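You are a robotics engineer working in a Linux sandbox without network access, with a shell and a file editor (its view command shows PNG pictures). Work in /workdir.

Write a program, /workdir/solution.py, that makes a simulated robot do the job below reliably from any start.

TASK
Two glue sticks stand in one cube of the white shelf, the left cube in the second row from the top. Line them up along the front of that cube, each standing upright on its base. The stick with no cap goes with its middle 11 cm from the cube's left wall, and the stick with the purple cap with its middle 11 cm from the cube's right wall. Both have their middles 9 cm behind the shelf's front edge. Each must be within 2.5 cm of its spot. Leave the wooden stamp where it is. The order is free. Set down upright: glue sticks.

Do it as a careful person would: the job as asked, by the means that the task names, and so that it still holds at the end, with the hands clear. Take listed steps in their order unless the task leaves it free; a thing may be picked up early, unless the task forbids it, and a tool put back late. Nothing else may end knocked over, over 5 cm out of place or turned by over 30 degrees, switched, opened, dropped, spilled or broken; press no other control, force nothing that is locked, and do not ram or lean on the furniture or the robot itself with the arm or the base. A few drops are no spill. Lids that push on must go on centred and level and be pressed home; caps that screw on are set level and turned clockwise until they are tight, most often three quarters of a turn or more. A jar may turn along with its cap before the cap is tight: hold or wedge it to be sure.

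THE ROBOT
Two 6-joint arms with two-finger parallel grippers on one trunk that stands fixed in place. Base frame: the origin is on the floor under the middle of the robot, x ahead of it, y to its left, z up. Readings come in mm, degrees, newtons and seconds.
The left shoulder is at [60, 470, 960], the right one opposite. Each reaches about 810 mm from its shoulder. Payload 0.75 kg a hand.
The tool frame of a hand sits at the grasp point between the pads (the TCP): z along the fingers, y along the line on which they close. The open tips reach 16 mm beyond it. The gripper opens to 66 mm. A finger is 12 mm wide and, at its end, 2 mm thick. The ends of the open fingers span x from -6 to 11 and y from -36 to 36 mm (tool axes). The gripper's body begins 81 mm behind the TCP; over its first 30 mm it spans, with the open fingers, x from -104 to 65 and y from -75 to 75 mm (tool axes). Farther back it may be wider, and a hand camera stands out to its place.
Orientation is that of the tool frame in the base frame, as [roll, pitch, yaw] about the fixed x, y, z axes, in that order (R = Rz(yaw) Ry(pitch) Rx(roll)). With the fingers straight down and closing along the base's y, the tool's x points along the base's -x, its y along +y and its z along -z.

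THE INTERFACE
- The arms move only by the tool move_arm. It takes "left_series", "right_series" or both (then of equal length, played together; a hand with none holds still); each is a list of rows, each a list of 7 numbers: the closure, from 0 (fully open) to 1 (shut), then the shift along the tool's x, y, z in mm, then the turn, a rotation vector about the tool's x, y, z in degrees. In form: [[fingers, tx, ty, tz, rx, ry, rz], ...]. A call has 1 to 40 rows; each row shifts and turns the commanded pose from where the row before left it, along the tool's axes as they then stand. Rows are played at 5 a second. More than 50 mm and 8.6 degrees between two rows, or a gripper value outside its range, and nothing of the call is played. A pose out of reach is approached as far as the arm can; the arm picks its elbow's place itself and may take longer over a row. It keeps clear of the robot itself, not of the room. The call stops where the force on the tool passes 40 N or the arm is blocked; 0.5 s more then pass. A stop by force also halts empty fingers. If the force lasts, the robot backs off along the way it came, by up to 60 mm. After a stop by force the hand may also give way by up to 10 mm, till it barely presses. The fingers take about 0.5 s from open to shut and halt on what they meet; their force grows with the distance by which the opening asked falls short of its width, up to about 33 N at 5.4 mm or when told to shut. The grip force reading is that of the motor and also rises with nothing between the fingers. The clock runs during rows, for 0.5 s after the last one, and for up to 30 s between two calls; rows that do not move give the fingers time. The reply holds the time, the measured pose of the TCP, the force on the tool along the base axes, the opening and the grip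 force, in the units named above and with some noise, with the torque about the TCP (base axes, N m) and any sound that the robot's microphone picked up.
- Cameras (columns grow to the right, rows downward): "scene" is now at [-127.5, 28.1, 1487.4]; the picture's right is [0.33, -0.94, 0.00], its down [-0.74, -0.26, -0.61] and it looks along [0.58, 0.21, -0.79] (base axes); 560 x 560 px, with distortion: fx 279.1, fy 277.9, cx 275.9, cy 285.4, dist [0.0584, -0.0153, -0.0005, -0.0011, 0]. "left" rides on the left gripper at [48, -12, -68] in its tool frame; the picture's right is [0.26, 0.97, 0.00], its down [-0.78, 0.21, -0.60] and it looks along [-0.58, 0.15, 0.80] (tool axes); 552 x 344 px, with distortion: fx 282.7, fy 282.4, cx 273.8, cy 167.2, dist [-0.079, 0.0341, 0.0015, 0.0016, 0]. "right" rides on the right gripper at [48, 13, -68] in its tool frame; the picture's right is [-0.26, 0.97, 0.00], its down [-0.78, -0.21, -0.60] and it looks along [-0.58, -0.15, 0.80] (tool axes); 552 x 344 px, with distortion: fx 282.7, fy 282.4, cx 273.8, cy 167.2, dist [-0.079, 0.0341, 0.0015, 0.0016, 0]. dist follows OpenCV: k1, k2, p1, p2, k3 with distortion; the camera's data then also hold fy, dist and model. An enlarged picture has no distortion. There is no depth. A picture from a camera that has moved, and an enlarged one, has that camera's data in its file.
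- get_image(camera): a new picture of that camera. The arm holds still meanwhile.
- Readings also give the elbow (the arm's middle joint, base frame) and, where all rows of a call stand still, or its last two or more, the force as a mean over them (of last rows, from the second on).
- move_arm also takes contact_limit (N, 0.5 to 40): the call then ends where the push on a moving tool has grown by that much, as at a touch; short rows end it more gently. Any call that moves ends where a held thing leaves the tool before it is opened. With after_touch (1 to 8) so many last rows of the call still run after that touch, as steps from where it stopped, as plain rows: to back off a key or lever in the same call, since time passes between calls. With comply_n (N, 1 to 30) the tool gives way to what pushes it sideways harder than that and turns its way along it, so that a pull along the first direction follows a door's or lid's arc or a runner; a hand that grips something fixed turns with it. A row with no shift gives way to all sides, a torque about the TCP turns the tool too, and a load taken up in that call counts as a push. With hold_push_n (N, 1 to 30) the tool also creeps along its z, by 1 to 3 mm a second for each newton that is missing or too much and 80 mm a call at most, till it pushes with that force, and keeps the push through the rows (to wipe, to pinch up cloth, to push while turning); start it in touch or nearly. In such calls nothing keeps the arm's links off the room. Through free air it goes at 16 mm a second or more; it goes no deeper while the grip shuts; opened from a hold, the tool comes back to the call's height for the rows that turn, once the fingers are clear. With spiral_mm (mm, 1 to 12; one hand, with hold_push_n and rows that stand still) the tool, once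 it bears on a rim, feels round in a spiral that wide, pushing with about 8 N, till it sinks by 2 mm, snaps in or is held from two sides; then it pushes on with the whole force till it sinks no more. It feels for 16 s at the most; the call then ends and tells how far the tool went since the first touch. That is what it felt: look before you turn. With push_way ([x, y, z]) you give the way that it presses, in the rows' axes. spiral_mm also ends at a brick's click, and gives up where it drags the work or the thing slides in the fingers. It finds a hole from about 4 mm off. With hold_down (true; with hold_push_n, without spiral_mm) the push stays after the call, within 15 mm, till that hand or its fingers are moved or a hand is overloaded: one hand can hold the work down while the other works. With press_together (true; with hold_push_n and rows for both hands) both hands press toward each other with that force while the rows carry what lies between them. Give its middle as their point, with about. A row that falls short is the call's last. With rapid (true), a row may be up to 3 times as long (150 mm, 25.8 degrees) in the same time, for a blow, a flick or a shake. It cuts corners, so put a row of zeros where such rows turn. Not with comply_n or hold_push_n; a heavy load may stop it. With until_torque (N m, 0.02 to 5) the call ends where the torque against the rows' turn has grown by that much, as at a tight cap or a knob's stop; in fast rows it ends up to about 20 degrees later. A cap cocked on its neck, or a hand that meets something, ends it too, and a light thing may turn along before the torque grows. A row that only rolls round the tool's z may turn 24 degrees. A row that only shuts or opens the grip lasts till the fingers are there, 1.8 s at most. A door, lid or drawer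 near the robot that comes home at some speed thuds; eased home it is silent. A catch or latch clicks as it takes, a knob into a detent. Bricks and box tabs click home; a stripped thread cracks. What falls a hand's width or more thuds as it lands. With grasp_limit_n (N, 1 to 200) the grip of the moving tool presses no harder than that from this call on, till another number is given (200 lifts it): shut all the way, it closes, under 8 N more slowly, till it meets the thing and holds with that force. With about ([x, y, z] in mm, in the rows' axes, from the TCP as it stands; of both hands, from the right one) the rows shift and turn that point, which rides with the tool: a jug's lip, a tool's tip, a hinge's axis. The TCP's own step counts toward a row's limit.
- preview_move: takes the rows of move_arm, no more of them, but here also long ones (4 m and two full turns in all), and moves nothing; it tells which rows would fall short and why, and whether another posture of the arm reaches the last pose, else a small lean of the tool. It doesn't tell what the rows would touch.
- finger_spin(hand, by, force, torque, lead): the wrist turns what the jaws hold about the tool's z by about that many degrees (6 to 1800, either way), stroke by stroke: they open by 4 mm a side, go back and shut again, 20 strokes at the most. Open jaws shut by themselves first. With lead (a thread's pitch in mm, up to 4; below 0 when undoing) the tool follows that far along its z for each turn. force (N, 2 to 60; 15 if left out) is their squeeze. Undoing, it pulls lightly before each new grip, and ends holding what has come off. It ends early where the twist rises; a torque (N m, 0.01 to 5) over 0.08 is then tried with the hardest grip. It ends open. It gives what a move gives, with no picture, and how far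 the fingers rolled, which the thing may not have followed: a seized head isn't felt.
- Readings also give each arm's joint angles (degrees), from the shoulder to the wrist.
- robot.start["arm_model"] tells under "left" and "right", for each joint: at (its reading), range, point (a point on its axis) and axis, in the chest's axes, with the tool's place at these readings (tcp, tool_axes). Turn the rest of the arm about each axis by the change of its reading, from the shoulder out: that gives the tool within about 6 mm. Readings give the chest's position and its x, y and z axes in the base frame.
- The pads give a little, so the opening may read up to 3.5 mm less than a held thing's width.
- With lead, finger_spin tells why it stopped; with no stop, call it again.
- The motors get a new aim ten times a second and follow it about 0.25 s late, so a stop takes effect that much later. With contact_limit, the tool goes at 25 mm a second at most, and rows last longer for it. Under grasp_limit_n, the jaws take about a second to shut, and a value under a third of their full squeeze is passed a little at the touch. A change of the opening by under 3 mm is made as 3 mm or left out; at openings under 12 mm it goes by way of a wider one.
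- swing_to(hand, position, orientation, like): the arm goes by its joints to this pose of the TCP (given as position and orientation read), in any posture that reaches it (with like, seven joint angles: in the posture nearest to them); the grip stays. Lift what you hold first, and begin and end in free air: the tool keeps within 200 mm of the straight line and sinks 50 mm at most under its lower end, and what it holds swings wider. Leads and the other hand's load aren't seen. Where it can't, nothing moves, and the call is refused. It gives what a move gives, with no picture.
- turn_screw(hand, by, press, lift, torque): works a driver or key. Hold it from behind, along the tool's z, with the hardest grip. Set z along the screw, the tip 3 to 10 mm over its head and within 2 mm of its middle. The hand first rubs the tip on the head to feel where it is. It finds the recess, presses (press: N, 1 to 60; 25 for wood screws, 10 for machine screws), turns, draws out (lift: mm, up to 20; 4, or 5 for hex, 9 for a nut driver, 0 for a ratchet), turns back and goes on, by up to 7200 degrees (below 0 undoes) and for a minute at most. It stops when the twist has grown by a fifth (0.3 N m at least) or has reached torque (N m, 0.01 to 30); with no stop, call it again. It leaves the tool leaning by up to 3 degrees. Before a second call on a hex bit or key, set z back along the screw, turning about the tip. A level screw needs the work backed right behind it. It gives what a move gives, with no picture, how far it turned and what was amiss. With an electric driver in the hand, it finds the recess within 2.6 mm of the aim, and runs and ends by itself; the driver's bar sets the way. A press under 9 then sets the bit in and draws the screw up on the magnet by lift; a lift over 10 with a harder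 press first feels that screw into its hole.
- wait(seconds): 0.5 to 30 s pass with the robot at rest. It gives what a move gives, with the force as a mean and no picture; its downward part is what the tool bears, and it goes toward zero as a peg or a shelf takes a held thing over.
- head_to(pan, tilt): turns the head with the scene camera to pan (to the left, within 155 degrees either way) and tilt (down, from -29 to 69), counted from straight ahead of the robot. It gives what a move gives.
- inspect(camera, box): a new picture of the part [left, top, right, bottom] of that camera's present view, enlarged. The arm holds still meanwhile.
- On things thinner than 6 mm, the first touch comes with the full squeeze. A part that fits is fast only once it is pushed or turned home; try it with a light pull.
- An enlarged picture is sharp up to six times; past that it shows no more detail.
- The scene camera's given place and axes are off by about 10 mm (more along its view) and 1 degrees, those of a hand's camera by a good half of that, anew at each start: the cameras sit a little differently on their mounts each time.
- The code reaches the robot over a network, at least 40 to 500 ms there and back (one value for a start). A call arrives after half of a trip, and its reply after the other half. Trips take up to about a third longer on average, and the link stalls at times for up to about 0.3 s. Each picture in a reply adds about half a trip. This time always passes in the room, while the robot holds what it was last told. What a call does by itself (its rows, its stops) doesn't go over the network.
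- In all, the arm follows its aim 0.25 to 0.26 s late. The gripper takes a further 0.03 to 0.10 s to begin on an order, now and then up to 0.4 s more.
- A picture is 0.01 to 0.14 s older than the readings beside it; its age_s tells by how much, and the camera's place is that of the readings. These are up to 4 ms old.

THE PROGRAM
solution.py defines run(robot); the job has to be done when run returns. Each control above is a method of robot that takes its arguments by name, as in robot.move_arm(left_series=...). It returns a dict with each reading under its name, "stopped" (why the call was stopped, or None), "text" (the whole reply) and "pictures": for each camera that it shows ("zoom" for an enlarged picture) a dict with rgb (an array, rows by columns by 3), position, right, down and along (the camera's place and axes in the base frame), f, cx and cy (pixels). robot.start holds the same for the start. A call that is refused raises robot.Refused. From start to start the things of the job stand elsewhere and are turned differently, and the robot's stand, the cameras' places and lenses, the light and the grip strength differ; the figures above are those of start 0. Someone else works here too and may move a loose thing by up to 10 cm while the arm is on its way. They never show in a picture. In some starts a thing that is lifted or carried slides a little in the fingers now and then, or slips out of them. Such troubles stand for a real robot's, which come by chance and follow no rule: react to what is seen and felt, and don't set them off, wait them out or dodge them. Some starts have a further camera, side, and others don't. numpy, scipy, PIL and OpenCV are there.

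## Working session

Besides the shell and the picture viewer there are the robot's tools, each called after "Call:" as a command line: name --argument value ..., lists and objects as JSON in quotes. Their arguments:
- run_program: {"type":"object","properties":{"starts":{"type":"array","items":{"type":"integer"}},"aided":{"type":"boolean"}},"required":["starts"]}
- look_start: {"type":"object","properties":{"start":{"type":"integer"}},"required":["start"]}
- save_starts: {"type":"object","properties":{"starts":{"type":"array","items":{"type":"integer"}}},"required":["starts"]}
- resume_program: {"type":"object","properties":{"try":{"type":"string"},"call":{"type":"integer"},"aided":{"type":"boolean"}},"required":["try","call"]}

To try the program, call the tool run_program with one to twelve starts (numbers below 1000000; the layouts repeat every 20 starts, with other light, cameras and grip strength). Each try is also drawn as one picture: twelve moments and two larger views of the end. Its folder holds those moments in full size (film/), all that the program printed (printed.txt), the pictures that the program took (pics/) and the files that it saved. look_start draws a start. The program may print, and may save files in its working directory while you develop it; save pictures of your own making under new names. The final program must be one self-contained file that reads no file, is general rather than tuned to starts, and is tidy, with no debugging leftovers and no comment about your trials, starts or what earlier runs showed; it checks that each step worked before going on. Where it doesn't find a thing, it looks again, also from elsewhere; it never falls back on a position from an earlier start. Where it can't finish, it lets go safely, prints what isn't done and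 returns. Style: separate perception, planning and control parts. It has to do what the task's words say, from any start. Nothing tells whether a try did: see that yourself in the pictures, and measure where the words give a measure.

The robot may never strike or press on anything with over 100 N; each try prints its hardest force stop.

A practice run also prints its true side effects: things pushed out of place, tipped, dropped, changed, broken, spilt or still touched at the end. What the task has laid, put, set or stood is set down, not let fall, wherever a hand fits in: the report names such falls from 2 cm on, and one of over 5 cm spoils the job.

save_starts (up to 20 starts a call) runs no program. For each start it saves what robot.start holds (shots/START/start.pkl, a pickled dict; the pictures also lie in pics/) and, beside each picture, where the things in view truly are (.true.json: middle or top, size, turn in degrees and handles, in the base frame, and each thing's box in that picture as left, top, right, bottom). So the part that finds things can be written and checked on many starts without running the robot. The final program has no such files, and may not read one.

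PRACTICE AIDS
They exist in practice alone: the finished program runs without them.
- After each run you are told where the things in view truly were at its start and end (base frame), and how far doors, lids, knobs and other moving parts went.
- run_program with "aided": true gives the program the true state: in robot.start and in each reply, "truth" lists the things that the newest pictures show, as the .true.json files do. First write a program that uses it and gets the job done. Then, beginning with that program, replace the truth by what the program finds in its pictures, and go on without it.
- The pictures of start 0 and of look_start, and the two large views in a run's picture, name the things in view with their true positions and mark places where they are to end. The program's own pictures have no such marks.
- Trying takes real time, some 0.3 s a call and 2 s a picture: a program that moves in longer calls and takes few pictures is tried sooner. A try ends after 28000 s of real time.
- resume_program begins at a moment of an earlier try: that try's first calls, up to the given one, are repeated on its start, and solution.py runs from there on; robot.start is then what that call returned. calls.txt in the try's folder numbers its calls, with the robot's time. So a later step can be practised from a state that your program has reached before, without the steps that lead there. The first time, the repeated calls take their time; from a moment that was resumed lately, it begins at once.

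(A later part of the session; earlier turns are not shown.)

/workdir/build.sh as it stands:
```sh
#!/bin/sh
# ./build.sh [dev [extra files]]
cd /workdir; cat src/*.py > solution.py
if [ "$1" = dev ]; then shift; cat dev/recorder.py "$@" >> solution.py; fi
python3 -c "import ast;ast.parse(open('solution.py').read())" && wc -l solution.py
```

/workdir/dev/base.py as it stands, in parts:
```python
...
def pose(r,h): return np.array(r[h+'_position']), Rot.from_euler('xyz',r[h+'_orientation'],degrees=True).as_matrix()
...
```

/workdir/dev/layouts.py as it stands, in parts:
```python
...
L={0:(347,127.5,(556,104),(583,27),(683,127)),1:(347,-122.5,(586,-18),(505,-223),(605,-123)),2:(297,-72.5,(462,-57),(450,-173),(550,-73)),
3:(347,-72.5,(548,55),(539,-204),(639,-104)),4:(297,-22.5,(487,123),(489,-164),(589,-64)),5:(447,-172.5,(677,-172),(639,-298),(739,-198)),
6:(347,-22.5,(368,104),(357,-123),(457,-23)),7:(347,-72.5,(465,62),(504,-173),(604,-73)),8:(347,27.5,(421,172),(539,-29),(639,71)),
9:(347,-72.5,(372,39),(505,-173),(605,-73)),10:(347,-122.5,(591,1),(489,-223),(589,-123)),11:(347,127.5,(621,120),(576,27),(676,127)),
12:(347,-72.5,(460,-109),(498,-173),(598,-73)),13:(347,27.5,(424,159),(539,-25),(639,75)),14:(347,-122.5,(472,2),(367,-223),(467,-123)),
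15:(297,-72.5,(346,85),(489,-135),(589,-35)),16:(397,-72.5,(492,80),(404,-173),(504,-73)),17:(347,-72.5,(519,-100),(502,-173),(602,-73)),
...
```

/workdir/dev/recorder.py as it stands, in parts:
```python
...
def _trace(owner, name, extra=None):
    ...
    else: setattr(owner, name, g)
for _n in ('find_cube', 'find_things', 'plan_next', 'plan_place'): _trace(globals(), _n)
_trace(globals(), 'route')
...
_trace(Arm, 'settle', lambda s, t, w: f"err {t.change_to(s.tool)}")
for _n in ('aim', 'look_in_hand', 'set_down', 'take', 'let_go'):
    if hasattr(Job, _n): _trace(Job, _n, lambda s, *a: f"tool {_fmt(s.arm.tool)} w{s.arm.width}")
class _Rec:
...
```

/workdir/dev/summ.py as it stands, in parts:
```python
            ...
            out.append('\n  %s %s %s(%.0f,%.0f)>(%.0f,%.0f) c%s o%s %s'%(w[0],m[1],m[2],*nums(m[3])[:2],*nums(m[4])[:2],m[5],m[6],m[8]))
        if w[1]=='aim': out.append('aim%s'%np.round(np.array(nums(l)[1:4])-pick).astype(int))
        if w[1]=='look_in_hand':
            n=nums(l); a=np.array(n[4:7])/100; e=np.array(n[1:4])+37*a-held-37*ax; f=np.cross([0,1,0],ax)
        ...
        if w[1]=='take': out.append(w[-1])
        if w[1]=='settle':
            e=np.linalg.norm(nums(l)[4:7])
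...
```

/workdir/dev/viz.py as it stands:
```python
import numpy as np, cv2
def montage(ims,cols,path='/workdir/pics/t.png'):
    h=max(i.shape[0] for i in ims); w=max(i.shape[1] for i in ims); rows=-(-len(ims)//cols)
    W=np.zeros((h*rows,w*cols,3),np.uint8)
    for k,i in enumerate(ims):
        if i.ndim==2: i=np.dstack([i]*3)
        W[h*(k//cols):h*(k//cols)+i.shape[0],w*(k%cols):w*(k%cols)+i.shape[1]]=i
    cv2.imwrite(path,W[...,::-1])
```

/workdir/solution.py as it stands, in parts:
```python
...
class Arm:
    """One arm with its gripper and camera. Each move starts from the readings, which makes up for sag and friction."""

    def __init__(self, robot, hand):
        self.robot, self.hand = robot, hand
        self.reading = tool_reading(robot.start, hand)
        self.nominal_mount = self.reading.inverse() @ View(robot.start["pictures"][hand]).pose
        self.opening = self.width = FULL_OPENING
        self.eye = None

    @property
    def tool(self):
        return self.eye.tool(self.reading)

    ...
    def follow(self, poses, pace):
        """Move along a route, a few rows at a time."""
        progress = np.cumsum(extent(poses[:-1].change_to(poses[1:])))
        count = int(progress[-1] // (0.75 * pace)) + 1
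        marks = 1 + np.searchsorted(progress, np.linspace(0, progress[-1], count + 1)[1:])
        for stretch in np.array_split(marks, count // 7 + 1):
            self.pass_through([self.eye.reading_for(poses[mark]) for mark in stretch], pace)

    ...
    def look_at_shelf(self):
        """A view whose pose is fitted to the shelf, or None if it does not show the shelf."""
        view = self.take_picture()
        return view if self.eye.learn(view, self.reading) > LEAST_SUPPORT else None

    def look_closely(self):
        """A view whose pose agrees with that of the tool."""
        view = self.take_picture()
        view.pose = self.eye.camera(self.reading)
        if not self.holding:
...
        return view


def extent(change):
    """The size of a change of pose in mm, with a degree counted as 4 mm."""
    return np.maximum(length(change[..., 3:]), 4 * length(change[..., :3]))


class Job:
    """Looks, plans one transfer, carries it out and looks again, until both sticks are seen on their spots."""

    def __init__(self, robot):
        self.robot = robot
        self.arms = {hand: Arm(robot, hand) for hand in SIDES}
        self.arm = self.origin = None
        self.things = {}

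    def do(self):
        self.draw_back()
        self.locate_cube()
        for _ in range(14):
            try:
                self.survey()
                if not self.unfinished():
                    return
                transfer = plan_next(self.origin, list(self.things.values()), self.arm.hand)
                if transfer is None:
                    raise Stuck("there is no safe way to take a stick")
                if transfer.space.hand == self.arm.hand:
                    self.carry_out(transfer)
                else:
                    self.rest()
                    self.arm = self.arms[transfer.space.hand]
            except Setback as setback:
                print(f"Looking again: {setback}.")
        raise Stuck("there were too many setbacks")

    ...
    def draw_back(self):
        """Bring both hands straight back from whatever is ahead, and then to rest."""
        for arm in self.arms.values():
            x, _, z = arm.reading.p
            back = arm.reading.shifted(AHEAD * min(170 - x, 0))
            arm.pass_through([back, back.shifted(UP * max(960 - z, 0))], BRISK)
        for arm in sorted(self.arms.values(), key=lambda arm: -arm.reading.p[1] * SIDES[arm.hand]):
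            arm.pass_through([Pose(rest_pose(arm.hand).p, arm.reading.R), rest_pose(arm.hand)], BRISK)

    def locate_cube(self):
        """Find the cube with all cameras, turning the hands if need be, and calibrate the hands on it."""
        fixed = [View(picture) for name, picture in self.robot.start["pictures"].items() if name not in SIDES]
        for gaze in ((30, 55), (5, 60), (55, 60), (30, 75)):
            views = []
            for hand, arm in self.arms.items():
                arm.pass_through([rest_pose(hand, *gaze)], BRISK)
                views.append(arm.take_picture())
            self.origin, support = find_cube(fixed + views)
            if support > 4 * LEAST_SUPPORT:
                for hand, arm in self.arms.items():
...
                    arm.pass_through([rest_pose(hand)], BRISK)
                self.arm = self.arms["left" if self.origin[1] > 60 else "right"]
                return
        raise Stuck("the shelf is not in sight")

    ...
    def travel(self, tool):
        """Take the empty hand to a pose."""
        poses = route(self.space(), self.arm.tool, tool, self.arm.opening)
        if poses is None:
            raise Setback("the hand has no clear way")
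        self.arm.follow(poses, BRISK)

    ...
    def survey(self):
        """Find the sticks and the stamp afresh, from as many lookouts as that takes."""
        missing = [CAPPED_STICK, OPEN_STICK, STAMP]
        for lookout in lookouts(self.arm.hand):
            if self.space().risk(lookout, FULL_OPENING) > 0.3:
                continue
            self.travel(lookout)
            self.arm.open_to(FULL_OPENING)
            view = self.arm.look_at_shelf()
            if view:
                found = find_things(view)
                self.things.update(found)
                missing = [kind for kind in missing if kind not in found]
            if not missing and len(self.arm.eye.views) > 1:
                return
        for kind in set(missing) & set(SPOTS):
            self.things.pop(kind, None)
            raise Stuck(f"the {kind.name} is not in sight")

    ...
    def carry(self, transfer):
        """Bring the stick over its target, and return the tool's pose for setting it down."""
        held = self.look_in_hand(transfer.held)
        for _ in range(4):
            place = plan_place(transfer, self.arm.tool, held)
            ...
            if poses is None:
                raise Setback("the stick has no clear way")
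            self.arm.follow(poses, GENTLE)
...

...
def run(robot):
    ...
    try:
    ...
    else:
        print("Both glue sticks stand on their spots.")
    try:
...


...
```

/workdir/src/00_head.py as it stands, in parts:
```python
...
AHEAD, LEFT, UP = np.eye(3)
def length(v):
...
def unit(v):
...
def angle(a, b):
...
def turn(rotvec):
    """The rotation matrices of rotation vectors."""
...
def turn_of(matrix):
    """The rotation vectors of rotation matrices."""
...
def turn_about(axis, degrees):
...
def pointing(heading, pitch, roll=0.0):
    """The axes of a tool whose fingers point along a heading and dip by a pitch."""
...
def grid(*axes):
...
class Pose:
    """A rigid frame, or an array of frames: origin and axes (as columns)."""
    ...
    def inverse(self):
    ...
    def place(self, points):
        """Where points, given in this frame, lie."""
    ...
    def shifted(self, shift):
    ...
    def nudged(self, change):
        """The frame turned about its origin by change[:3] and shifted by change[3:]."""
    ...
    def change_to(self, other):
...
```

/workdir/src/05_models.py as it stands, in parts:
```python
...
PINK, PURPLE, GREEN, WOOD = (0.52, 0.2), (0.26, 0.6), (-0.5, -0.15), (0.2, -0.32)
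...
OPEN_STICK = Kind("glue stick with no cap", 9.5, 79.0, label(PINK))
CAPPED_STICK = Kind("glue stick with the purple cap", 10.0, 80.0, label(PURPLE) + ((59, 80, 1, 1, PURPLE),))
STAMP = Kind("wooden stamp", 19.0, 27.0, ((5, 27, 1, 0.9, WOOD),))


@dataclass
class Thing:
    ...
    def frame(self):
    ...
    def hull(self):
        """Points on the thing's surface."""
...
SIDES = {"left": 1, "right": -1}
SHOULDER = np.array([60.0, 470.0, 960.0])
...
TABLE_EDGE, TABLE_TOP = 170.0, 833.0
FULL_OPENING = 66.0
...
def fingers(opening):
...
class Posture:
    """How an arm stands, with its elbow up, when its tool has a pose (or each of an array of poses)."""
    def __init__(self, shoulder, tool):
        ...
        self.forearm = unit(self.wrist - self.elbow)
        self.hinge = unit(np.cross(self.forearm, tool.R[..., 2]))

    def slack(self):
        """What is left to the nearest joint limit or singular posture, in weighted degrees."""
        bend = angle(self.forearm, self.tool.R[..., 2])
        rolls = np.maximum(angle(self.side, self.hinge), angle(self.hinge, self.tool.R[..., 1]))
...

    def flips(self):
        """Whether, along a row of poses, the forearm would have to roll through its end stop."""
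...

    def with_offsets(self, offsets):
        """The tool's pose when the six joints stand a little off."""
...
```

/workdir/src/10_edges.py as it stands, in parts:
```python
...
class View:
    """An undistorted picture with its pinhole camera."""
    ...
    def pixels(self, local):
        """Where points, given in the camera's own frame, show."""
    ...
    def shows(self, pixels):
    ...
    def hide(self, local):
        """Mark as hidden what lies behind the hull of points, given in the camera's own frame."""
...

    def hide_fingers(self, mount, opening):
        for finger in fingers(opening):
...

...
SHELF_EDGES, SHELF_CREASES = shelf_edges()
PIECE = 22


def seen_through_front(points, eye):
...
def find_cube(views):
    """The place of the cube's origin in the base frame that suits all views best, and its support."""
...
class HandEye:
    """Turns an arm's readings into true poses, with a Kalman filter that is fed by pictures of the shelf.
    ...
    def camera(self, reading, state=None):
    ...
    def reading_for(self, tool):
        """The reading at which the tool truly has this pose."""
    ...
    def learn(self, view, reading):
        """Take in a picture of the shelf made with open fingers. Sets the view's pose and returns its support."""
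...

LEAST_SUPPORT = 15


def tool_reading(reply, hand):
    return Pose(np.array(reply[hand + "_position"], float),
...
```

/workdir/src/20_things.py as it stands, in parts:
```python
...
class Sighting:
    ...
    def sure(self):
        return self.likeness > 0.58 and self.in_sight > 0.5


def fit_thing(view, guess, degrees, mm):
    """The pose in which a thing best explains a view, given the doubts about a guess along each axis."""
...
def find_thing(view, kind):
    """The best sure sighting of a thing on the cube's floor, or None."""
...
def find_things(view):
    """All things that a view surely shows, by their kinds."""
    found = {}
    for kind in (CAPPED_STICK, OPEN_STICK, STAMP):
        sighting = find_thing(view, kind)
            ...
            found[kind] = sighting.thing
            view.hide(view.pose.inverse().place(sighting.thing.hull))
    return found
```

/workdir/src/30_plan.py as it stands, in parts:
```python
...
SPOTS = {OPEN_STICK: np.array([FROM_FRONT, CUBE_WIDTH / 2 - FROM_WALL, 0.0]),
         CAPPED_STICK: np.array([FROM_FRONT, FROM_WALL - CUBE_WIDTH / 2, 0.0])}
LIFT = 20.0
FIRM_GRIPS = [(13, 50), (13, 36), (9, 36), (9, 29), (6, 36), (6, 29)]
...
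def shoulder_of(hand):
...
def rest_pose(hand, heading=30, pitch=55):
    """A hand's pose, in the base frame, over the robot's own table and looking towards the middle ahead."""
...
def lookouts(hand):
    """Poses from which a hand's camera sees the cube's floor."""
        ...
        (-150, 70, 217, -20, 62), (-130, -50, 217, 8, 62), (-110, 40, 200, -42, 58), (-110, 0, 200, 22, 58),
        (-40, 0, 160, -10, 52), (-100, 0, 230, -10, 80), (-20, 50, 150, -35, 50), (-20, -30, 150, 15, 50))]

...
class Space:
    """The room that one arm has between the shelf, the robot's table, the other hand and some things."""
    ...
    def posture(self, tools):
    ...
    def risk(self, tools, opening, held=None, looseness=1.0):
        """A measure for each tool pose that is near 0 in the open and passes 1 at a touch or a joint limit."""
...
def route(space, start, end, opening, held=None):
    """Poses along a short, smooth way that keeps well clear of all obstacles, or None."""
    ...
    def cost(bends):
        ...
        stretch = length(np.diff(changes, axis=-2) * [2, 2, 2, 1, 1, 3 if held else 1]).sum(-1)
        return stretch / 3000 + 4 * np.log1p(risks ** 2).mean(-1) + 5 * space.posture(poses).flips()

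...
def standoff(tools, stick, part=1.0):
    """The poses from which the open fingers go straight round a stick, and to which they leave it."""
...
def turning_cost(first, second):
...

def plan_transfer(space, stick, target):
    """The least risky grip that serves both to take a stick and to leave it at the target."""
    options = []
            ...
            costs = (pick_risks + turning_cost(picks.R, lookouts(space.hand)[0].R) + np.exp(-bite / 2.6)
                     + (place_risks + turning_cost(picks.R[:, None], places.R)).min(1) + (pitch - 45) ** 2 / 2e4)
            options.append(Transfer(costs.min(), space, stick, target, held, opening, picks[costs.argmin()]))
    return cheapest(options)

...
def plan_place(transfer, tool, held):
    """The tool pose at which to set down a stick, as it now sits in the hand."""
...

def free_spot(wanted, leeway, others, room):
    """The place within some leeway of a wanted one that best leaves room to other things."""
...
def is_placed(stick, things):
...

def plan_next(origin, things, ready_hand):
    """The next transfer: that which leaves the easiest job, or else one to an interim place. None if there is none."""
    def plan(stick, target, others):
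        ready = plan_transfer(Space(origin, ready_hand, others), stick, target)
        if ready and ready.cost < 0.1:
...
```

View /workdir/pics/t.png

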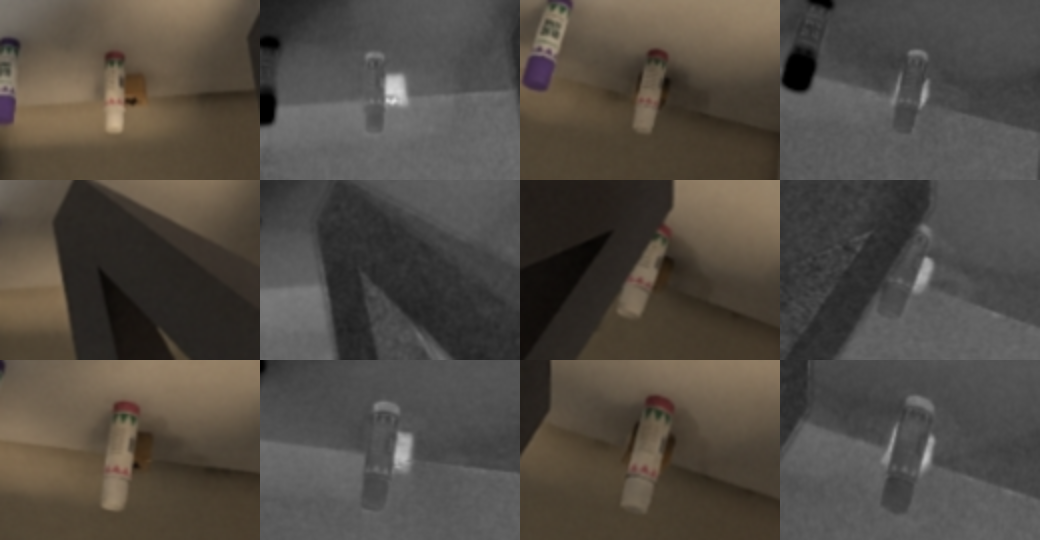

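```bash
cd /workdir && cat > /tmp/a.py <<'E'
exec(open('/workdir/dev/common.py').read())
for f in sorted(glob.glob('runs/009*/rec.pkl')+glob.glob('runs/010*/rec.pkl')):
    d=pickle.load(open(f,'rb')); last=d['start']; line=''; pics=0; mx=0
    for name,kw,r in d['calls']:
        if name=='get_image': pics+=1; continue
        h='left' if 'left_series' in kw else 'right'; rows=np.array(kw[h+'_series']); a,b=tool_reading(last,h),tool_reading(r,h)
        mx=max(mx,np.linalg.norm(r[h+'_ft_force']))
        if rows[0,0]<1:
            if pics>=2 and last[h+'_width']<22: line+=' rel%s |'%(b.p-a.p)
            pics=0
        elif pics>=2: line+=' %.0f:%.1f'%(-(a.R@rows[:,1:4].sum(0))[2],a.p[2]-b.p[2])
        last=r
    print(f[9:16],'F%.0f'%mx,line)
E
python3 /tmp/a.py
cat > /tmp/b.py <<'E'
exec(open('/workdir/dev/common.py').read())
s=pickle.load(open('shots/0/start.pkl','rb'))
for hand in SIDES:
    v=View(s['pictures'][hand]); m=tool_reading(s,hand).inverse()@v.pose; v.hide_fingers(m,66)
    P=grid(range(10,340,40),range(158,-159,-45)); seen=[]
    for l in lookouts(hand):
        c=(l@m).inverse(); seen.append(np.all([v.shows(v.pixels(c.place(P+o))) for o in grid((-9,),(-7,7),(0,15,55))],0))
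    seen=np.array(seen)
    print(hand); print('\n'.join(' '.join('%-8s'%''.join(str(k) for k in np.nonzero(seen[:,i*8+j])[0]) for j in range(8)) for i in range(9)))
    print({(X,Y):''.join('%d'%(Space(np.array([X,Y,743]),hand,[]).risk(l,66)<.3) for l in lookouts(hand)) for X,Y in sorted({l[:2] for l in L.values()})})
E
python3 /tmp/b.py
```

```text
start44 F23  -7:-6.6 2:-0.6 3:-1.4 3:-0.2 3:-1.2 3:0.0 3:2.0 3:1.2 3:1.6 3:2.4 3:2.6 3:0.4 3:0.5 rel[-1.  -0.1 -2.6] | 28:20.8 8:10.0 3:1.7 3:2.0 3:0.3 3:0.2 rel[ 0.3 -2.6 -5.7] |
start55 F22  14:0.3 14:11.2 2:3.3 2:3.6 3:2.3 3:0.5 3:0.1 rel[0. 0. 0.] | 11:11.5 3:3.9 2:2.9 2:0.3 2:0.1 rel[-0.1 -0.3 -0.4] |
start56 F25  38:39.6 3:5.7 3:2.5 3:0.0 2:0.5 rel[0.1 0.1 0.3] | 11:-2.3 14:7.4 7:7.3 3:3.9 3:3.4 3:1.6 2:0.1 2:0.0 rel[-0.1 -0.1 -0.2] |
start58 F26  18:3.2 15:13.4 2:2.3 2:4.8 3:1.3 3:0.1 3:0.1 rel[-0.2  0.  -0.1] | 27:26.4 3:2.5 3:1.3 3:2.3 3:1.4 3:-0.1 3:0.1 rel[-1.2 -1.8 -5. ] |
start40 F24  12:-2.9 16:12.1 3:5.7 2:3.3 2:3.0 2:0.5 2:0.1 rel[-0.7  0.6 -2.4] | 28:26.6 2:3.5 2:2.7 2:1.3 2:0.8 2:2.7 2:0.6 2:0.1 rel[-1.1  1.7 -5.2] |
start41 F23  11:0.0 11:3.3 8:8.8 2:4.2 2:2.9 2:0.3 2:0.1 rel[-0.7 -1.5 -1.9] | 24:19.1 5:3.4 2:1.6 2:0.5 2:1.7 2:3.6 2:2.5 2:0.3 2:0.3 rel[-1.8 -1.4 -6.4] |
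start43 F28  15:1.9 11:6.5 6:5.7 2:3.9 3:1.8 3:0.4 3:0.1 rel[0.3 0.2 0.5] | 31:27.7 3:2.6 3:0.2 2:1.3 2:0.8 2:3.5 2:-0.2 2:0.1 rel[-0.5 -1.6 -6.1] |
start45 F26  12:-2.2 15:3.2 12:10.6 2:5.3 2:4.2 3:1.1 3:-1.0 2:1.3 2:0.0 3:0.3 rel[-2.7 -3.2 -5.9] | 14:-0.5 14:7.6 7:8.3 2:4.9 3:2.4 3:0.4 3:0.2 rel[ 0.1  1.3 -0.8] |
start46 F23  7:7.6 2:2.7 2:2.2 2:2.1 2:1.5 2:0.5 2:0.1 rel[-0.3  1.  -2.8] | 18:12.6 6:5.8 2:2.8 2:3.8 2:0.5 2:0.0 rel[-0.4 -1.2 -4.7] |
start48 F30  12:-2.4 15:7.1 9:8.9 2:2.7 3:2.5 3:2.3 3:0.5 3:0.1 rel[ 0.1  0.3 -3.2] | 27:23.7 2:2.0 3:2.8 3:2.8 2:1.9 2:0.7 3:0.8 rel[-0.6  1.2 -2.2] |
start50 F24  15:10.1 5:6.1 3:3.4 3:2.2 3:0.1 3:0.0 rel[-1.  -1.1 -4.2] | 30:30.0 3:2.0 3:0.7 3:3.4 3:0.2 3:0.0 rel[-0.2 -1.9 -4.7] |
start51 F25  21:13.1 9:7.5 2:3.0 3:3.3 3:2.8 3:0.9 3:0.0 3:0.2 rel[-0.6  1.7 -3.6] | 16:15.3 2:2.7 3:2.8 3:1.6 3:2.2 2:0.4 2:0.2 rel[-1.3  1.7 -4.1] |Traceback (most recent call last):
  File "/tmp/b.py", line 7, in <module>
    c=(l@m).inverse(); seen.append(np.all([v.shows(v.pixels(c.place(P+o))) for o in grid((-9,),(-7,7),(0,15,55))],0))
                                                                    ~^~
ValueError: operands could not be broadcast together with shapes (72,2) (3,) 
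```

```bash
cd /workdir && cat > /tmp/a.py <<'E'
exec(open('/workdir/dev/common.py').read())
np.set_printoptions(precision=2)
def joints(h,T):
    P=Posture(shoulder_of(h),T); ua=P.elbow-P.shoulder
    sa=lambda a,b,ax: np.degrees(np.arctan2(np.cross(a,b)@ax,a@b))
    return np.array([sa(LEFT,P.side,UP),sa(UP,ua,P.side),sa(ua,P.forearm,P.side),sa(P.side,P.hinge,P.forearm),angle(P.forearm,T.R[:,2]),sa(P.hinge,T.R[:,1],T.R[:,2])]),P
for f in sorted(glob.glob('runs/009*/rec.pkl')+glob.glob('runs/010*/rec.pkl'))[::2]:
    d=pickle.load(open(f,'rb')); last=d['start']; cmd={h:tool_reading(last,h) for h in SIDES}; D=[]
    for i,(name,kw,r) in enumerate(d['calls']):
        if name=='get_image': continue
        h='left' if 'left_series' in kw else 'right'
        for row in np.array(kw[h+'_series']): prev=cmd[h]; cmd[h]=cmd[h]@Pose(row[1:4],turn(row[4:]))
        qc,_=joints(h,cmd[h]); qr,P=joints(h,tool_reading(r,h)); dq=qr-joints(h,tool_reading(last,h))[0]; dl=qc-joints(h,prev)[0]
        if i>10: D.append((qr-qc,np.where((abs(dq)>.5)&(dq*dl>0),np.sign(dq),0),length(P.reach[:2]),length(P.forearm[:2])))
        last=r
    E_,S,rr,fr=map(np.array,zip(*D)); line=''
    for j in range(6):
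        m=S[:,j]!=0; A=np.c_[np.ones(m.sum()),S[m,j],(rr[m]-400)/100,S[m,j]*(rr[m]-400)/100]; c=np.linalg.lstsq(A,E_[m,j],rcond=None)[0]
        line+=' | %s %.2f'%(c if j in(1,2) else c[:2],np.std(E_[m,j]-A@c))
    print(f[9:16],line)
E
python3 /tmp/a.py; sed -i 's/range(158,-159,-45))/range(158,-159,-45),0)/' /tmp/b.py; python3 /tmp/b.py
```

```text
start44  | [ 0.13 -0.18] 0.15 | [ 0.42 -1.24  0.38 -0.1 ] 0.26 | [ 0.16 -0.59 -0.3   0.1 ] 0.31 | [-0.23 -0.5 ] 0.62 | [ 0.03 -0.27] 0.22 | [ 0.28 -0.34] 0.65
start56  | [-0.   -0.17] 0.10 | [ 0.52 -1.13  0.38 -0.14] 0.11 | [ 0.04 -0.49 -0.12  0.02] 0.18 | [ 0.03 -0.2 ] 0.64 | [ 0.09 -0.26] 0.23 | [-0.09 -0.14] 0.65
start40  | [ 0.01 -0.11] 0.09 | [ 0.55 -1.16  0.36 -0.16] 0.11 | [-0.01 -0.54 -0.17 -0.02] 0.24 | [-0.17 -0.39] 0.34 | [-0.   -0.24] 0.20 | [-0.02 -0.34] 0.34
start43  | [ 0.05 -0.16] 0.12 | [ 0.72 -1.15  0.28 -0.13] 0.21 | [-0.07 -0.51 -0.19 -0.04] 0.29 | [-0.11 -0.36] 0.62 | [-0.   -0.42] 0.18 | [ 0.2  -0.27] 0.55
start46  | [ 0.04 -0.12] 0.11 | [ 0.45 -1.1   0.38 -0.08] 0.17 | [ 0.04 -0.55 -0.27  0.1 ] 0.35 | [-0.28 -0.31] 0.45 | [ 0.14 -0.31] 0.19 | [ 0.22 -0.13] 0.43
start50  | [ 0.02 -0.16] 0.09 | [ 0.54 -1.21  0.38 -0.1 ] 0.12 | [-0.02 -0.46 -0.18  0.01] 0.17 | [ 0.07 -0.3 ] 0.36 | [-0.11 -0.25] 0.17 | [-0.07 -0.22] 0.38
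left
01357    01357    0135     0125     0125     0125     2        2       
0347     012347   012357   01235    0125     0125     126      126     
2347     012347   01234567 01234567 0123456  012456   0245     12      
12346    01234567 01234567 01234567 0124567  0123456  02356    24      
12346    0123567  01234567 0134567  0124567  012456   023567   0256    
12367    0123567  013457   0134567  014567   012456   0234567  023567  
123567   0123567  013457   014567   014567   012456   02456    023567  
123567   013457   013457   01457    014567   012456   012456   02456   
0123567  013457   013457   01457    014567   012456   012456   02456   
{(297, -72.5): '10101000', (297, -22.5): '11111001', (347, -122.5): '10101000', (347, -72.5): '10101000', (347, -22.5): '11111001', (347, 27.5): '11111001', (347, 127.5): '11111001', (397, -72.5): '10101000', (447, -172.5): '10100000'}
right
025      02       0125     0125     0125     0135     01357    01357   
126      126      0125     0125     01235    0123457  012347   03457   
124      245      0123456  0123456  01234567 01234567 012347   02347   
24       02356    01234567 0124567  01234567 01234567 01234567 12346   
02356    023567   01234567 0124567  0134567  01234567 0123567  12346   
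023567   0234567  012456   014567   014567   0123457  0123567  123567  
023567   02456    012456   014567   014567   013457   0123567  123567  
02356    02456    012456   014567   01457    013457   0123457  123567  
02456    012456   012456   014567   01457    013457   013457   0123567 
{(297, -72.5): '11111001', (297, -22.5): '11111001', (347, -122.5): '11111001', (347, -72.5): '11111001', (347, -22.5): '11111001', (347, 27.5): '11111001', (347, 127.5): '10101000', (397, -72.5): '11111001', (447, -172.5): '11111001'}
```

```bash
cd /workdir && python3 - <<'E'
s=open('src/05_models.py').read()
a=s.index('        bend = angle(self.forearm'); b=s.index('    def flips')
s=s[:a]+'''        shoulder, elbow, wrist = self.bends
        rolls = np.maximum(angle(self.side, self.hinge), angle(self.hinge, self.tool.R[..., 1]))
        return np.minimum.reduce([2 * (81 - shoulder), 170 - elbow, 1.5 * (wrist - 8), 122 - wrist,
                                  0.6 * (170 - rolls), (length(self.reach[..., :2]) - 80) / 3])

'''+s[b:]
s=s.replace('''        self.hinge = unit(np.cross(self.forearm, tool.R[..., 2]))
''','''        self.hinge = unit(np.cross(self.forearm, tool.R[..., 2]))
        links = [UP, self.elbow - shoulder, self.forearm, tool.R[..., 2]]
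        self.bends = np.array([angle(a, b) for a, b in zip(links, links[1:])])
''')
s=s.replace("170 - elbow, 1.5","elbow - 10, 165 - elbow, 1.5")
open('src/05_models.py','w').write(s)

s=open('src/20_things.py').read()
s=s.replace("self.in_sight > 0.5\n","self.in_sight > (0.2 if self.thing.kind is STAMP else 0.5)\n")
s=s.replace("view.hide(view.pose.inverse().place(sighting.thing.hull))","view.hide_thing(sighting.thing)")
s+='''def refind(view, thing):
    """A thing's pose as it shows from close by, starting from where it is believed to be."""
    return fit_thing(view, thing, (0, 0, 0 if thing.upright else 5), (8, 8, 4))


def first_moved(view, things):
    """A thing that a view shows to be no longer where it was, or None."""
    for thing in sorted(things, key=lambda thing: length(thing.middle - view.pose.p)):
        here = refind(view, thing)
        if here.likeness < 0.3 and (here.in_sight > 0.7 or find_thing(view, thing.kind)):
            return thing
        if here.sure and length(here.thing.middle - thing.middle) > 25:
            return thing
        view.hide_thing(here.thing if here.sure else thing)
    return None


def find_in_hand(view, held):
    """How a stick sits between the pads now, given how it sat before. The view's pose is in the tool's frame."""
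    sightings = [fit_thing(view, held.moved(Pose(-slide * held.axis, np.eye(3))), (0, 15, 0), (8, 1.5, 8))
                 for slide in (0, 10, 20)]
    sighting = max(sightings, key=lambda sighting: sighting.likeness + 0.2 * sighting.in_sight)
    if angle(sighting.thing.axis, held.axis) < 4:
        sighting = fit_thing(view, replace(sighting.thing, axis=held.axis), 0, (8, 1.5, 8))
    return sighting.thing if sighting.likeness > 0.5 else held


'''
open('src/20_things.py','w').write(s)
s=open('src/10_edges.py').read()
s=s.replace('''    def hide_fingers(''','''    def hide_thing(self, thing):
        self.hide(self.pose.inverse().place(thing.hull))

    def hide_fingers(''')
s=s.replace("LEAST_SUPPORT = 15\n\n\n","").replace("PIECE = 22\n","PIECE = 22\nLEAST_SUPPORT = 15\n")
open('src/10_edges.py','w').write(s)

s=open('src/30_plan.py').read()
s=s.replace('''        return stretch / 3000 + 4 * np.log1p(risks ** 2).mean(-1) + 5 * space.posture(poses).flips()''',
'''        overhang = np.maximum(30 - poses.p[..., 0], 0).mean(-1) if held else 0
        return stretch / 3000 + overhang / 100 + 4 * np.log1p(risks ** 2).mean(-1) + 5 * space.posture(poses).flips()''')
s=s.replace("def plan_transfer(space, stick, target):\n    \"\"\"The least risky grip that serves both to take a stick and to leave it at the target.\"\"\"",
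"def plan_transfer(space, stick, target, failed):\n    \"\"\"The least risky grip that serves both to take a stick and to leave it at the target, unlike those that failed.\"\"\"")
s=s.replace('''(pitch - 45) ** 2 / 2e4)
''','''(pitch - 45) ** 2 / 2e4
                     + sum(0.15 * np.exp(-extent(pick.change_to(picks)) / 60) for pick in failed))
''')
s=s.replace("def plan_next(origin, things, ready_hand):","def plan_next(origin, things, ready_hand, failed):").replace("others), stick, target)","others), stick, target, failed)")
s=s.replace('''def free_spot(''','''def plan_hover(space, transfer):
    """A pose near a stick that shows it to the camera while the hand is still above all things, or None."""
    headings = np.arange(-60, 61, 10)
    places = transfer.stick.middle * [1, 1, 0] + turn_about(UP, headings) @ [-115, 0, CLEAR_LEVEL]
    tools = Pose(places, pointing(headings, 45))
    risks = space.risk(tools, FULL_OPENING, looseness=2.5)
    best = (risks + 10 * turning_cost(transfer.pick.R, tools.R)).argmin()
    return tools[best] if risks[best] < 0.6 else None


def plan_rise(space, tool, opening):
    """The pose straight above the tool that clears all things, or comes as near to that as is safe."""
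    tools = tool.nudged(np.outer(np.linspace(0, max(CLEAR_LEVEL - tool.p[2], 0), 12), [0, 0, 0, 0, 0, 1]))
    risks = space.risk(tools, opening)
    return tools[np.cumprod(risks < risks[0] + 0.2).sum() - 1]


def free_spot(''')
s=s.replace("LIFT = 20.0","LIFT, CLEAR_LEVEL = 20.0, 112.0")
s=s.replace("(-100, 0, 230, -10, 80), (-20, 50, 150, -35, 50)","(-110, 0, 160, -10, 76), (-30, 10, 150, -32, 50)")
open('src/30_plan.py','w').write(s)

s=open('src/00_head.py').read()
s+='''def extent(change):
    """The size of a change of pose in mm, with a degree counted as 4 mm."""
    return np.maximum(length(change[..., 3:]), 4 * length(change[..., :3]))


'''
open('src/00_head.py','w').write(s)
E
cat > src/40_control.py <<'E'
# ======================================================================================================================
# Control
# ======================================================================================================================

GRIP_FORCE = 15.0
BRISK, GENTLE = 24.0, 10.0
FRICTION_LAG = np.array([1.0, 0.42, 0.2])


class Setback(Exception):
    """A step did not work."""


class Arm:
    """One arm with its gripper and camera.

    Each move starts from the readings, which makes up for sag. The commands for shoulder, elbow and wrist lead the
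    wanted motion by up to FRICTION_LAG, which makes up for friction.
    """

    def __init__(self, robot, hand):
        self.robot, self.hand = robot, hand
        self.reading = tool_reading(robot.start, hand)
        self.nominal_mount = self.reading.inverse() @ View(robot.start["pictures"][hand]).pose
        self.opening = self.width = FULL_OPENING
        self.lead = np.zeros(3)
        self.eye = None

    @property
    def tool(self):
        return self.eye.tool(self.reading)

    @property
    def holding(self):
        return self.opening == 0 and 11 < self.width < 23

    def play(self, steps):
        rows = [[1 - self.opening / FULL_OPENING, *map(float, step)] for step in steps]
        try:
            reply = self.robot.move_arm(**{self.hand + "_series": rows}, grasp_limit_n=GRIP_FORCE)
        except self.robot.Refused as refusal:
            raise Setback(f"a move was refused ({refusal})") from refusal
        self.reading, self.width = tool_reading(reply, self.hand), reply[self.hand + "_width"]
        if reply["stopped"]:
            raise Setback(f"the {self.hand} arm was stopped ({reply['stopped']})")

    def open_to(self, opening):
        if opening != self.opening:
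            self.opening = opening
            self.play(np.zeros((3, 6)))

    def ease_up(self, mm):
        """Take back a downward push."""
        self.play([[*(mm * UP @ self.reading.R), 0, 0, 0]])

    def pass_through(self, readings, pace):
        """Move through poses given as readings, by about pace mm in a row at most."""
        poses = [self.reading]
        for reading in readings:
            start, change = poses[-1], poses[-1].change_to(reading)
            count = int(extent(change) // pace) + 1
            poses += [start.nudged(change * part / count) for part in range(1, count + 1)]
        postures = [Posture(shoulder_of(self.hand), pose) for pose in poses]
        commands, lead = [self.reading], self.lead
        for before, after in zip(postures, postures[1:]):
            lead = np.clip(lead + 4 * (after.bends - before.bends), -FRICTION_LAG, FRICTION_LAG)
            shoulder, elbow, wrist = lead - self.lead
            commands.append(after.with_offsets(np.array([0, shoulder, elbow, 0, wrist, 0])))
        steps = [a.inverse() @ b for a, b in zip(commands, commands[1:])]
        for first in range(0, len(steps), 40):
            self.play([[*step.p, *turn_of(step.R)] for step in steps[first:first + 40]])
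        shortfall = postures[-1].bends - Posture(shoulder_of(self.hand), self.reading).bends
        self.lead = np.clip(lead + shortfall, -FRICTION_LAG, FRICTION_LAG)

    def move(self, tool, pace=GENTLE):
        self.pass_through([self.eye.reading_for(tool)], pace)

    def follow(self, poses, pace):
        """Move along a route, a few rows at a time."""
        progress = np.cumsum(extent(poses[:-1].change_to(poses[1:])))
        count = int(progress[-1] // (0.75 * pace)) + 1
        marks = 1 + np.searchsorted(progress, np.linspace(0, progress[-1], count + 1)[1:])
        for stretch in np.array_split(marks, count // 6 + 1):
            self.pass_through([self.eye.reading_for(poses[mark]) for mark in stretch], pace)

    def settle(self, tool, within):
        """Bring the tool to a pose, and check that it got there."""
        for _ in range(5):
            change = self.tool.change_to(tool)
            if length(change[3:]) < within and length(change[:3]) < 2:
                return
            self.move(tool)
        if length(self.tool.p - tool.p) > within + 5:
            raise Setback(f"the {self.hand} hand did not get to where it should")

    def take_picture(self):
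        view = View(self.robot.get_image(camera=self.hand)["pictures"][self.hand])
        self.reading = view.pose @ self.nominal_mount.inverse()
        return view

    def look_at_shelf(self):
        """A view whose pose is fitted to the shelf, or None if it does not show the shelf."""
        view = self.take_picture()
        return view if self.eye.learn(view, self.reading) > LEAST_SUPPORT else None

    def look_closely(self):
        """A view whose pose agrees with that of the tool."""
        view = self.take_picture()
        view.pose = self.eye.camera(self.reading)
        view.hide_fingers(self.eye.mount, self.width)
        return view

    def look_at_fingers(self):
        """A view whose pose is given in the tool's frame."""
        view = self.take_picture()
        view.pose = self.tool.inverse() @ self.eye.camera(self.reading)
        return view


class Job:
    """Looks, plans one transfer, carries it out and looks again, until both sticks are seen on their spots."""

    def __init__(self, robot):
        self.robot = robot
        self.arms = {hand: Arm(robot, hand) for hand in SIDES}
        self.arm = self.origin = self.held = None
        self.things, self.failed_picks = {}, []

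    def do(self):
        self.draw_back()
        self.locate_cube()
        for _ in range(14):
            try:
                self.let_go()
                self.survey()
                transfer = plan_next(self.origin, list(self.things.values()), self.arm.hand, self.failed_picks)
                if transfer is None:
                    return
                if transfer.space.hand == self.arm.hand:
                    self.carry_out(transfer)
                else:
                    self.rest()
                    self.arm = self.arms[transfer.space.hand]
            except Setback as setback:
                print(f"Looking again: {setback}.")

    def shortcomings(self):
        for kind in SPOTS:
            if kind not in self.things:
                yield f"the {kind.name} was not found"
            elif not is_placed(self.things[kind], self.things.values()):
                yield f"the {kind.name} does not stand on its spot"

    def draw_back(self):
        """Bring both hands straight back from whatever is ahead, and then to rest."""
        for arm in self.arms.values():
            x, _, z = arm.reading.p
            back = arm.reading.shifted(AHEAD * min(TABLE_EDGE - x, 0))
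            arm.pass_through([back, back.shifted(UP * max(SHOULDER[2] - z, 0))], BRISK)
        for arm in sorted(self.arms.values(), key=lambda arm: -arm.reading.p[1] * SIDES[arm.hand]):
            arm.pass_through([Pose(rest_pose(arm.hand).p, arm.reading.R), rest_pose(arm.hand)], BRISK)

    def locate_cube(self):
        """Find the cube with all cameras, turning the hands to look elsewhere if need be."""
        fixed = [View(picture) for name, picture in self.robot.start["pictures"].items() if name not in SIDES]
        for gaze in ((), (5, 60), (55, 60), (30, 75)):
            for hand, arm in self.arms.items():
                arm.pass_through([rest_pose(hand, *gaze)], BRISK)
            self.origin, support = find_cube(fixed + [arm.take_picture() for arm in self.arms.values()])
            if support > 6 * LEAST_SUPPORT:
                for hand, arm in self.arms.items():
                    arm.eye = HandEye(shoulder_of(hand), self.origin, arm.nominal_mount)
                    arm.pass_through([rest_pose(hand)], BRISK)
                self.arm = self.arms["left" if self.origin[1] > 0 else "right"]
                return
        raise Setback("the shelf is not in sight")

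    def space(self):
        return Space(self.origin, self.arm.hand, self.things.values())

    def travel(self, tool, pace=BRISK):
        """Take the empty hand to a pose."""
        poses = route(self.space(), self.arm.tool, tool, self.arm.opening)
        if poses is None:
            raise Setback("the hand has no clear way")
        self.arm.follow(poses, pace)

    def rise(self):
        self.arm.settle(plan_rise(self.space(), self.arm.tool, self.arm.opening), 15)

    def rest(self):
        self.rise()
        self.travel(lookouts(self.arm.hand)[0])
        self.travel(self.arm.eye.tool(rest_pose(self.arm.hand)))

    def survey(self):
        """Find the sticks and the stamp afresh, from as many lookouts as that takes."""
        self.rise()
        found = {}
        for lookout in lookouts(self.arm.hand):
            if len(found) == len(KINDS) and len(self.arm.eye.views) > 1:
                break
            if self.space().risk(lookout, FULL_OPENING) < 0.2:
                self.travel(lookout)
                self.arm.open_to(FULL_OPENING)
                view = self.arm.look_at_shelf()
                found.update(find_things(view) if view else {})
                self.things.update(found)
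        self.things = {kind: thing for kind, thing in self.things.items() if kind in found or kind is STAMP}

    def carry_out(self, transfer):
        try:
            self.approach(transfer)
            self.take(transfer)
            self.carry(transfer)
        except Setback:
            self.failed_picks.append(transfer.pick)
            raise
        self.held = None
        self.things[transfer.stick.kind] = transfer.target
        self.arm.open_to(transfer.opening)
        for part in (0.4, 0.6):
            self.arm.settle(standoff(self.arm.tool, transfer.target, part), 8)

    def approach(self, transfer):
        """Go to the standoff before a stick, checking on the way that nothing has been moved."""
        hover = plan_hover(self.space(), transfer)
        if hover:
            self.travel(hover)
            self.check_unmoved(self.arm.look_closely(), self.things.values())
        self.arm.open_to(transfer.opening)
        self.travel(standoff(transfer.pick, transfer.stick), (BRISK + GENTLE) / 2)

    @staticmethod
    def check_unmoved(view, things):
        moved = first_moved(view, things)
        if moved:
            raise Setback(f"the {moved.kind.name} is not where it was")

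    def aim(self, transfer, stick):
        """Look at the stick from close by. Returns it as seen, and the pose of the grip on it there."""
        view = self.arm.look_closely()
        sighting = refind(view, stick)
        shift = sighting.thing.middle - transfer.stick.middle
        if not sighting.sure or length(shift) > 15 or angle(sighting.thing.axis, transfer.stick.axis) > 12:
            raise Setback(f"the {stick.kind.name} is not where it was")
        view.hide_thing(sighting.thing)
        self.check_unmoved(view, transfer.space.things)
        return sighting.thing, transfer.pick.shifted(shift)

    def take(self, transfer):
        """Put the open fingers round the stick, centre them on it by sight and close them."""
        stick, pick = self.aim(transfer, transfer.stick)
        for part, within in ((0.8, 3), (0.5, 3), (0.25, 3), (0, 2)):
            self.arm.settle(standoff(pick, stick, part), within)
        stick, pick = self.aim(transfer, stick)
        self.arm.settle(pick, 2)
        self.arm.open_to(0)
        self.held = transfer.held

    def check_hold(self):
        """Make sure that the stick is in the fingers, and see how it sits there. Returns the stick as it now is."""
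        if not self.arm.holding:
            raise Setback("the stick is not in the fingers")
        self.held = find_in_hand(self.arm.look_at_fingers(), self.held)
        return self.held.moved(self.arm.tool)

    def carry(self, transfer):
        """Take the stick low over the floor to its target and lower it; again, if it has turned in the fingers."""
        def sits_right(stick):
            return angle(stick.axis, transfer.target.axis) < 5.5

        for _ in range(4):
            self.arm.settle(self.arm.tool.shifted((LIFT - self.gap()) * UP), 5)
            self.check_hold()
            place = plan_place(transfer, self.arm.tool, self.held)
            poses = place and route(transfer.space, self.arm.tool, place.shifted(LIFT * UP), self.arm.width, self.held)
            if poses is None:
                raise Setback("the stick has no clear way")
            self.arm.follow(poses, GENTLE)
            if sits_right(self.check_hold()):
                self.lower(place.shifted(transfer.target.middle - self.held.moved(place).middle))
                if sits_right(self.check_hold()):
                    return
        raise Setback("the stick keeps turning in the fingers")

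    def gap(self):
        """How high the held stick is over the floor."""
        return self.held.moved(self.arm.tool).hull[:, 2].min()

    def lower(self, over):
        """Lower the stick in small steps, straight over a pose, until the floor holds the hand back."""
        push = 0.0
        for _ in range(40):
            gap, level = self.gap(), self.arm.tool.p[2]
            if push > (3.5 if gap < 5 else 12) or gap < -9:
                self.arm.ease_up(push)
                return
            step = np.clip((gap - 5) / 2, 2.5, 6)
            self.arm.move(over.shifted((level - step - over.p[2]) * UP))
            sunk = level - self.arm.tool.p[2]
            push = push + step - max(sunk, 0) if sunk < step / 3 else 0.0
        raise Setback("the stick did not get down to the floor")

    def let_go(self):
        """Open the fingers after a setback; a stick that they still hold is first set down where it is."""
        held = self.held
        try:
            if held and self.arm.holding:
                self.lower(plan_put_down(self.arm.tool, held))
        finally:
            self.held = None
            if held:
                self.things[held.kind] = held.moved(self.arm.tool)
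            if self.arm.opening == 0:
                self.arm.open_to(40)


def run(robot):
    job = Job(robot)
    try:
        job.do()
        job.let_go()
        job.rest()
    except (Setback, robot.Refused) as trouble:
        print(f"Stopping: {trouble}.")
    shortcomings = list(job.shortcomings())
    print(f"Not done: {'; '.join(shortcomings)}." if shortcomings else "Both glue sticks stand on their spots.")
E
python3 - <<'E'
s=open('/workdir/src/30_plan.py').read()
s=s.replace('''def plan_hover(''','''def plan_put_down(tool, held):
    """The tool, turned just so far that the stick which it holds is upright or level."""
    axis = tool.R @ held.axis
    stable = UP if axis[2] > 0.6 else unit(axis * [1, 1, 0])
    return Pose(tool.p, turn_about(unit(np.cross(axis, stable)), angle(axis, stable)) @ tool.R)


def plan_hover(''')
open('/workdir/src/30_plan.py','w').write(s)
s=open('/workdir/src/05_models.py').read()
s=s.replace('''0.9, WOOD),))
''','''0.9, WOOD),))
KINDS = (CAPPED_STICK, OPEN_STICK, STAMP)
''')
open('/workdir/src/05_models.py','w').write(s)
s=open('/workdir/src/20_things.py').read().replace("for kind in (CAPPED_STICK, OPEN_STICK, STAMP)","for kind in KINDS"); open('/workdir/src/20_things.py','w').write(s)
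s=open('/workdir/dev/recorder.py').read()
s=s.replace("('aim', 'look_in_hand', 'set_down', 'take', 'let_go')","('aim', 'check_hold', 'lower', 'take', 'approach', 'carry', 'survey', 'rest')").replace("'plan_place')","'plan_place', 'find_in_hand', 'refind', 'plan_hover')")
s=s.replace('''w{s.arm.width}")''','''gap {s.gap() if s.held else 0:.1f} w{s.arm.width}")
_trace(Arm, 'pass_through', lambda s, r, p: f"err {r[-1].change_to(s.reading)}")''')
open('/workdir/dev/recorder.py','w').write(s)
s=open('/workdir/dev/summ.py').read()
s=s.replace("look_in_hand","find_in_hand").replace("np.array(nums(l)[1:4])-pick","np.array(nums(re.search(r'\\] \\[(.*?)\\]h',l)[1]))-pick")
s=s.replace("        if w[1]=='settle':","        if w[1]=='check_hold': out[-1]+='g%.0f'%float(w[-2])\n        if w[1]=='plan_hover' and len(w)==2: out.append('nohover')\n        if w[1]=='pass_through' and int(w[0][1:])>8:").replace("e>5","e>9")
open('/workdir/dev/summ.py','w').write(s)
E
python3 /tmp/b.py | tail -1; ./build.sh dev
```

```text
{(297, -72.5): '11111111', (297, -22.5): '11111111', (347, -122.5): '11111111', (347, -72.5): '11111111', (347, -22.5): '11111111', (347, 27.5): '11111111', (347, 127.5): '10101010', (397, -72.5): '11111111', (447, -172.5): '11111101'}
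1290 solution.py
```

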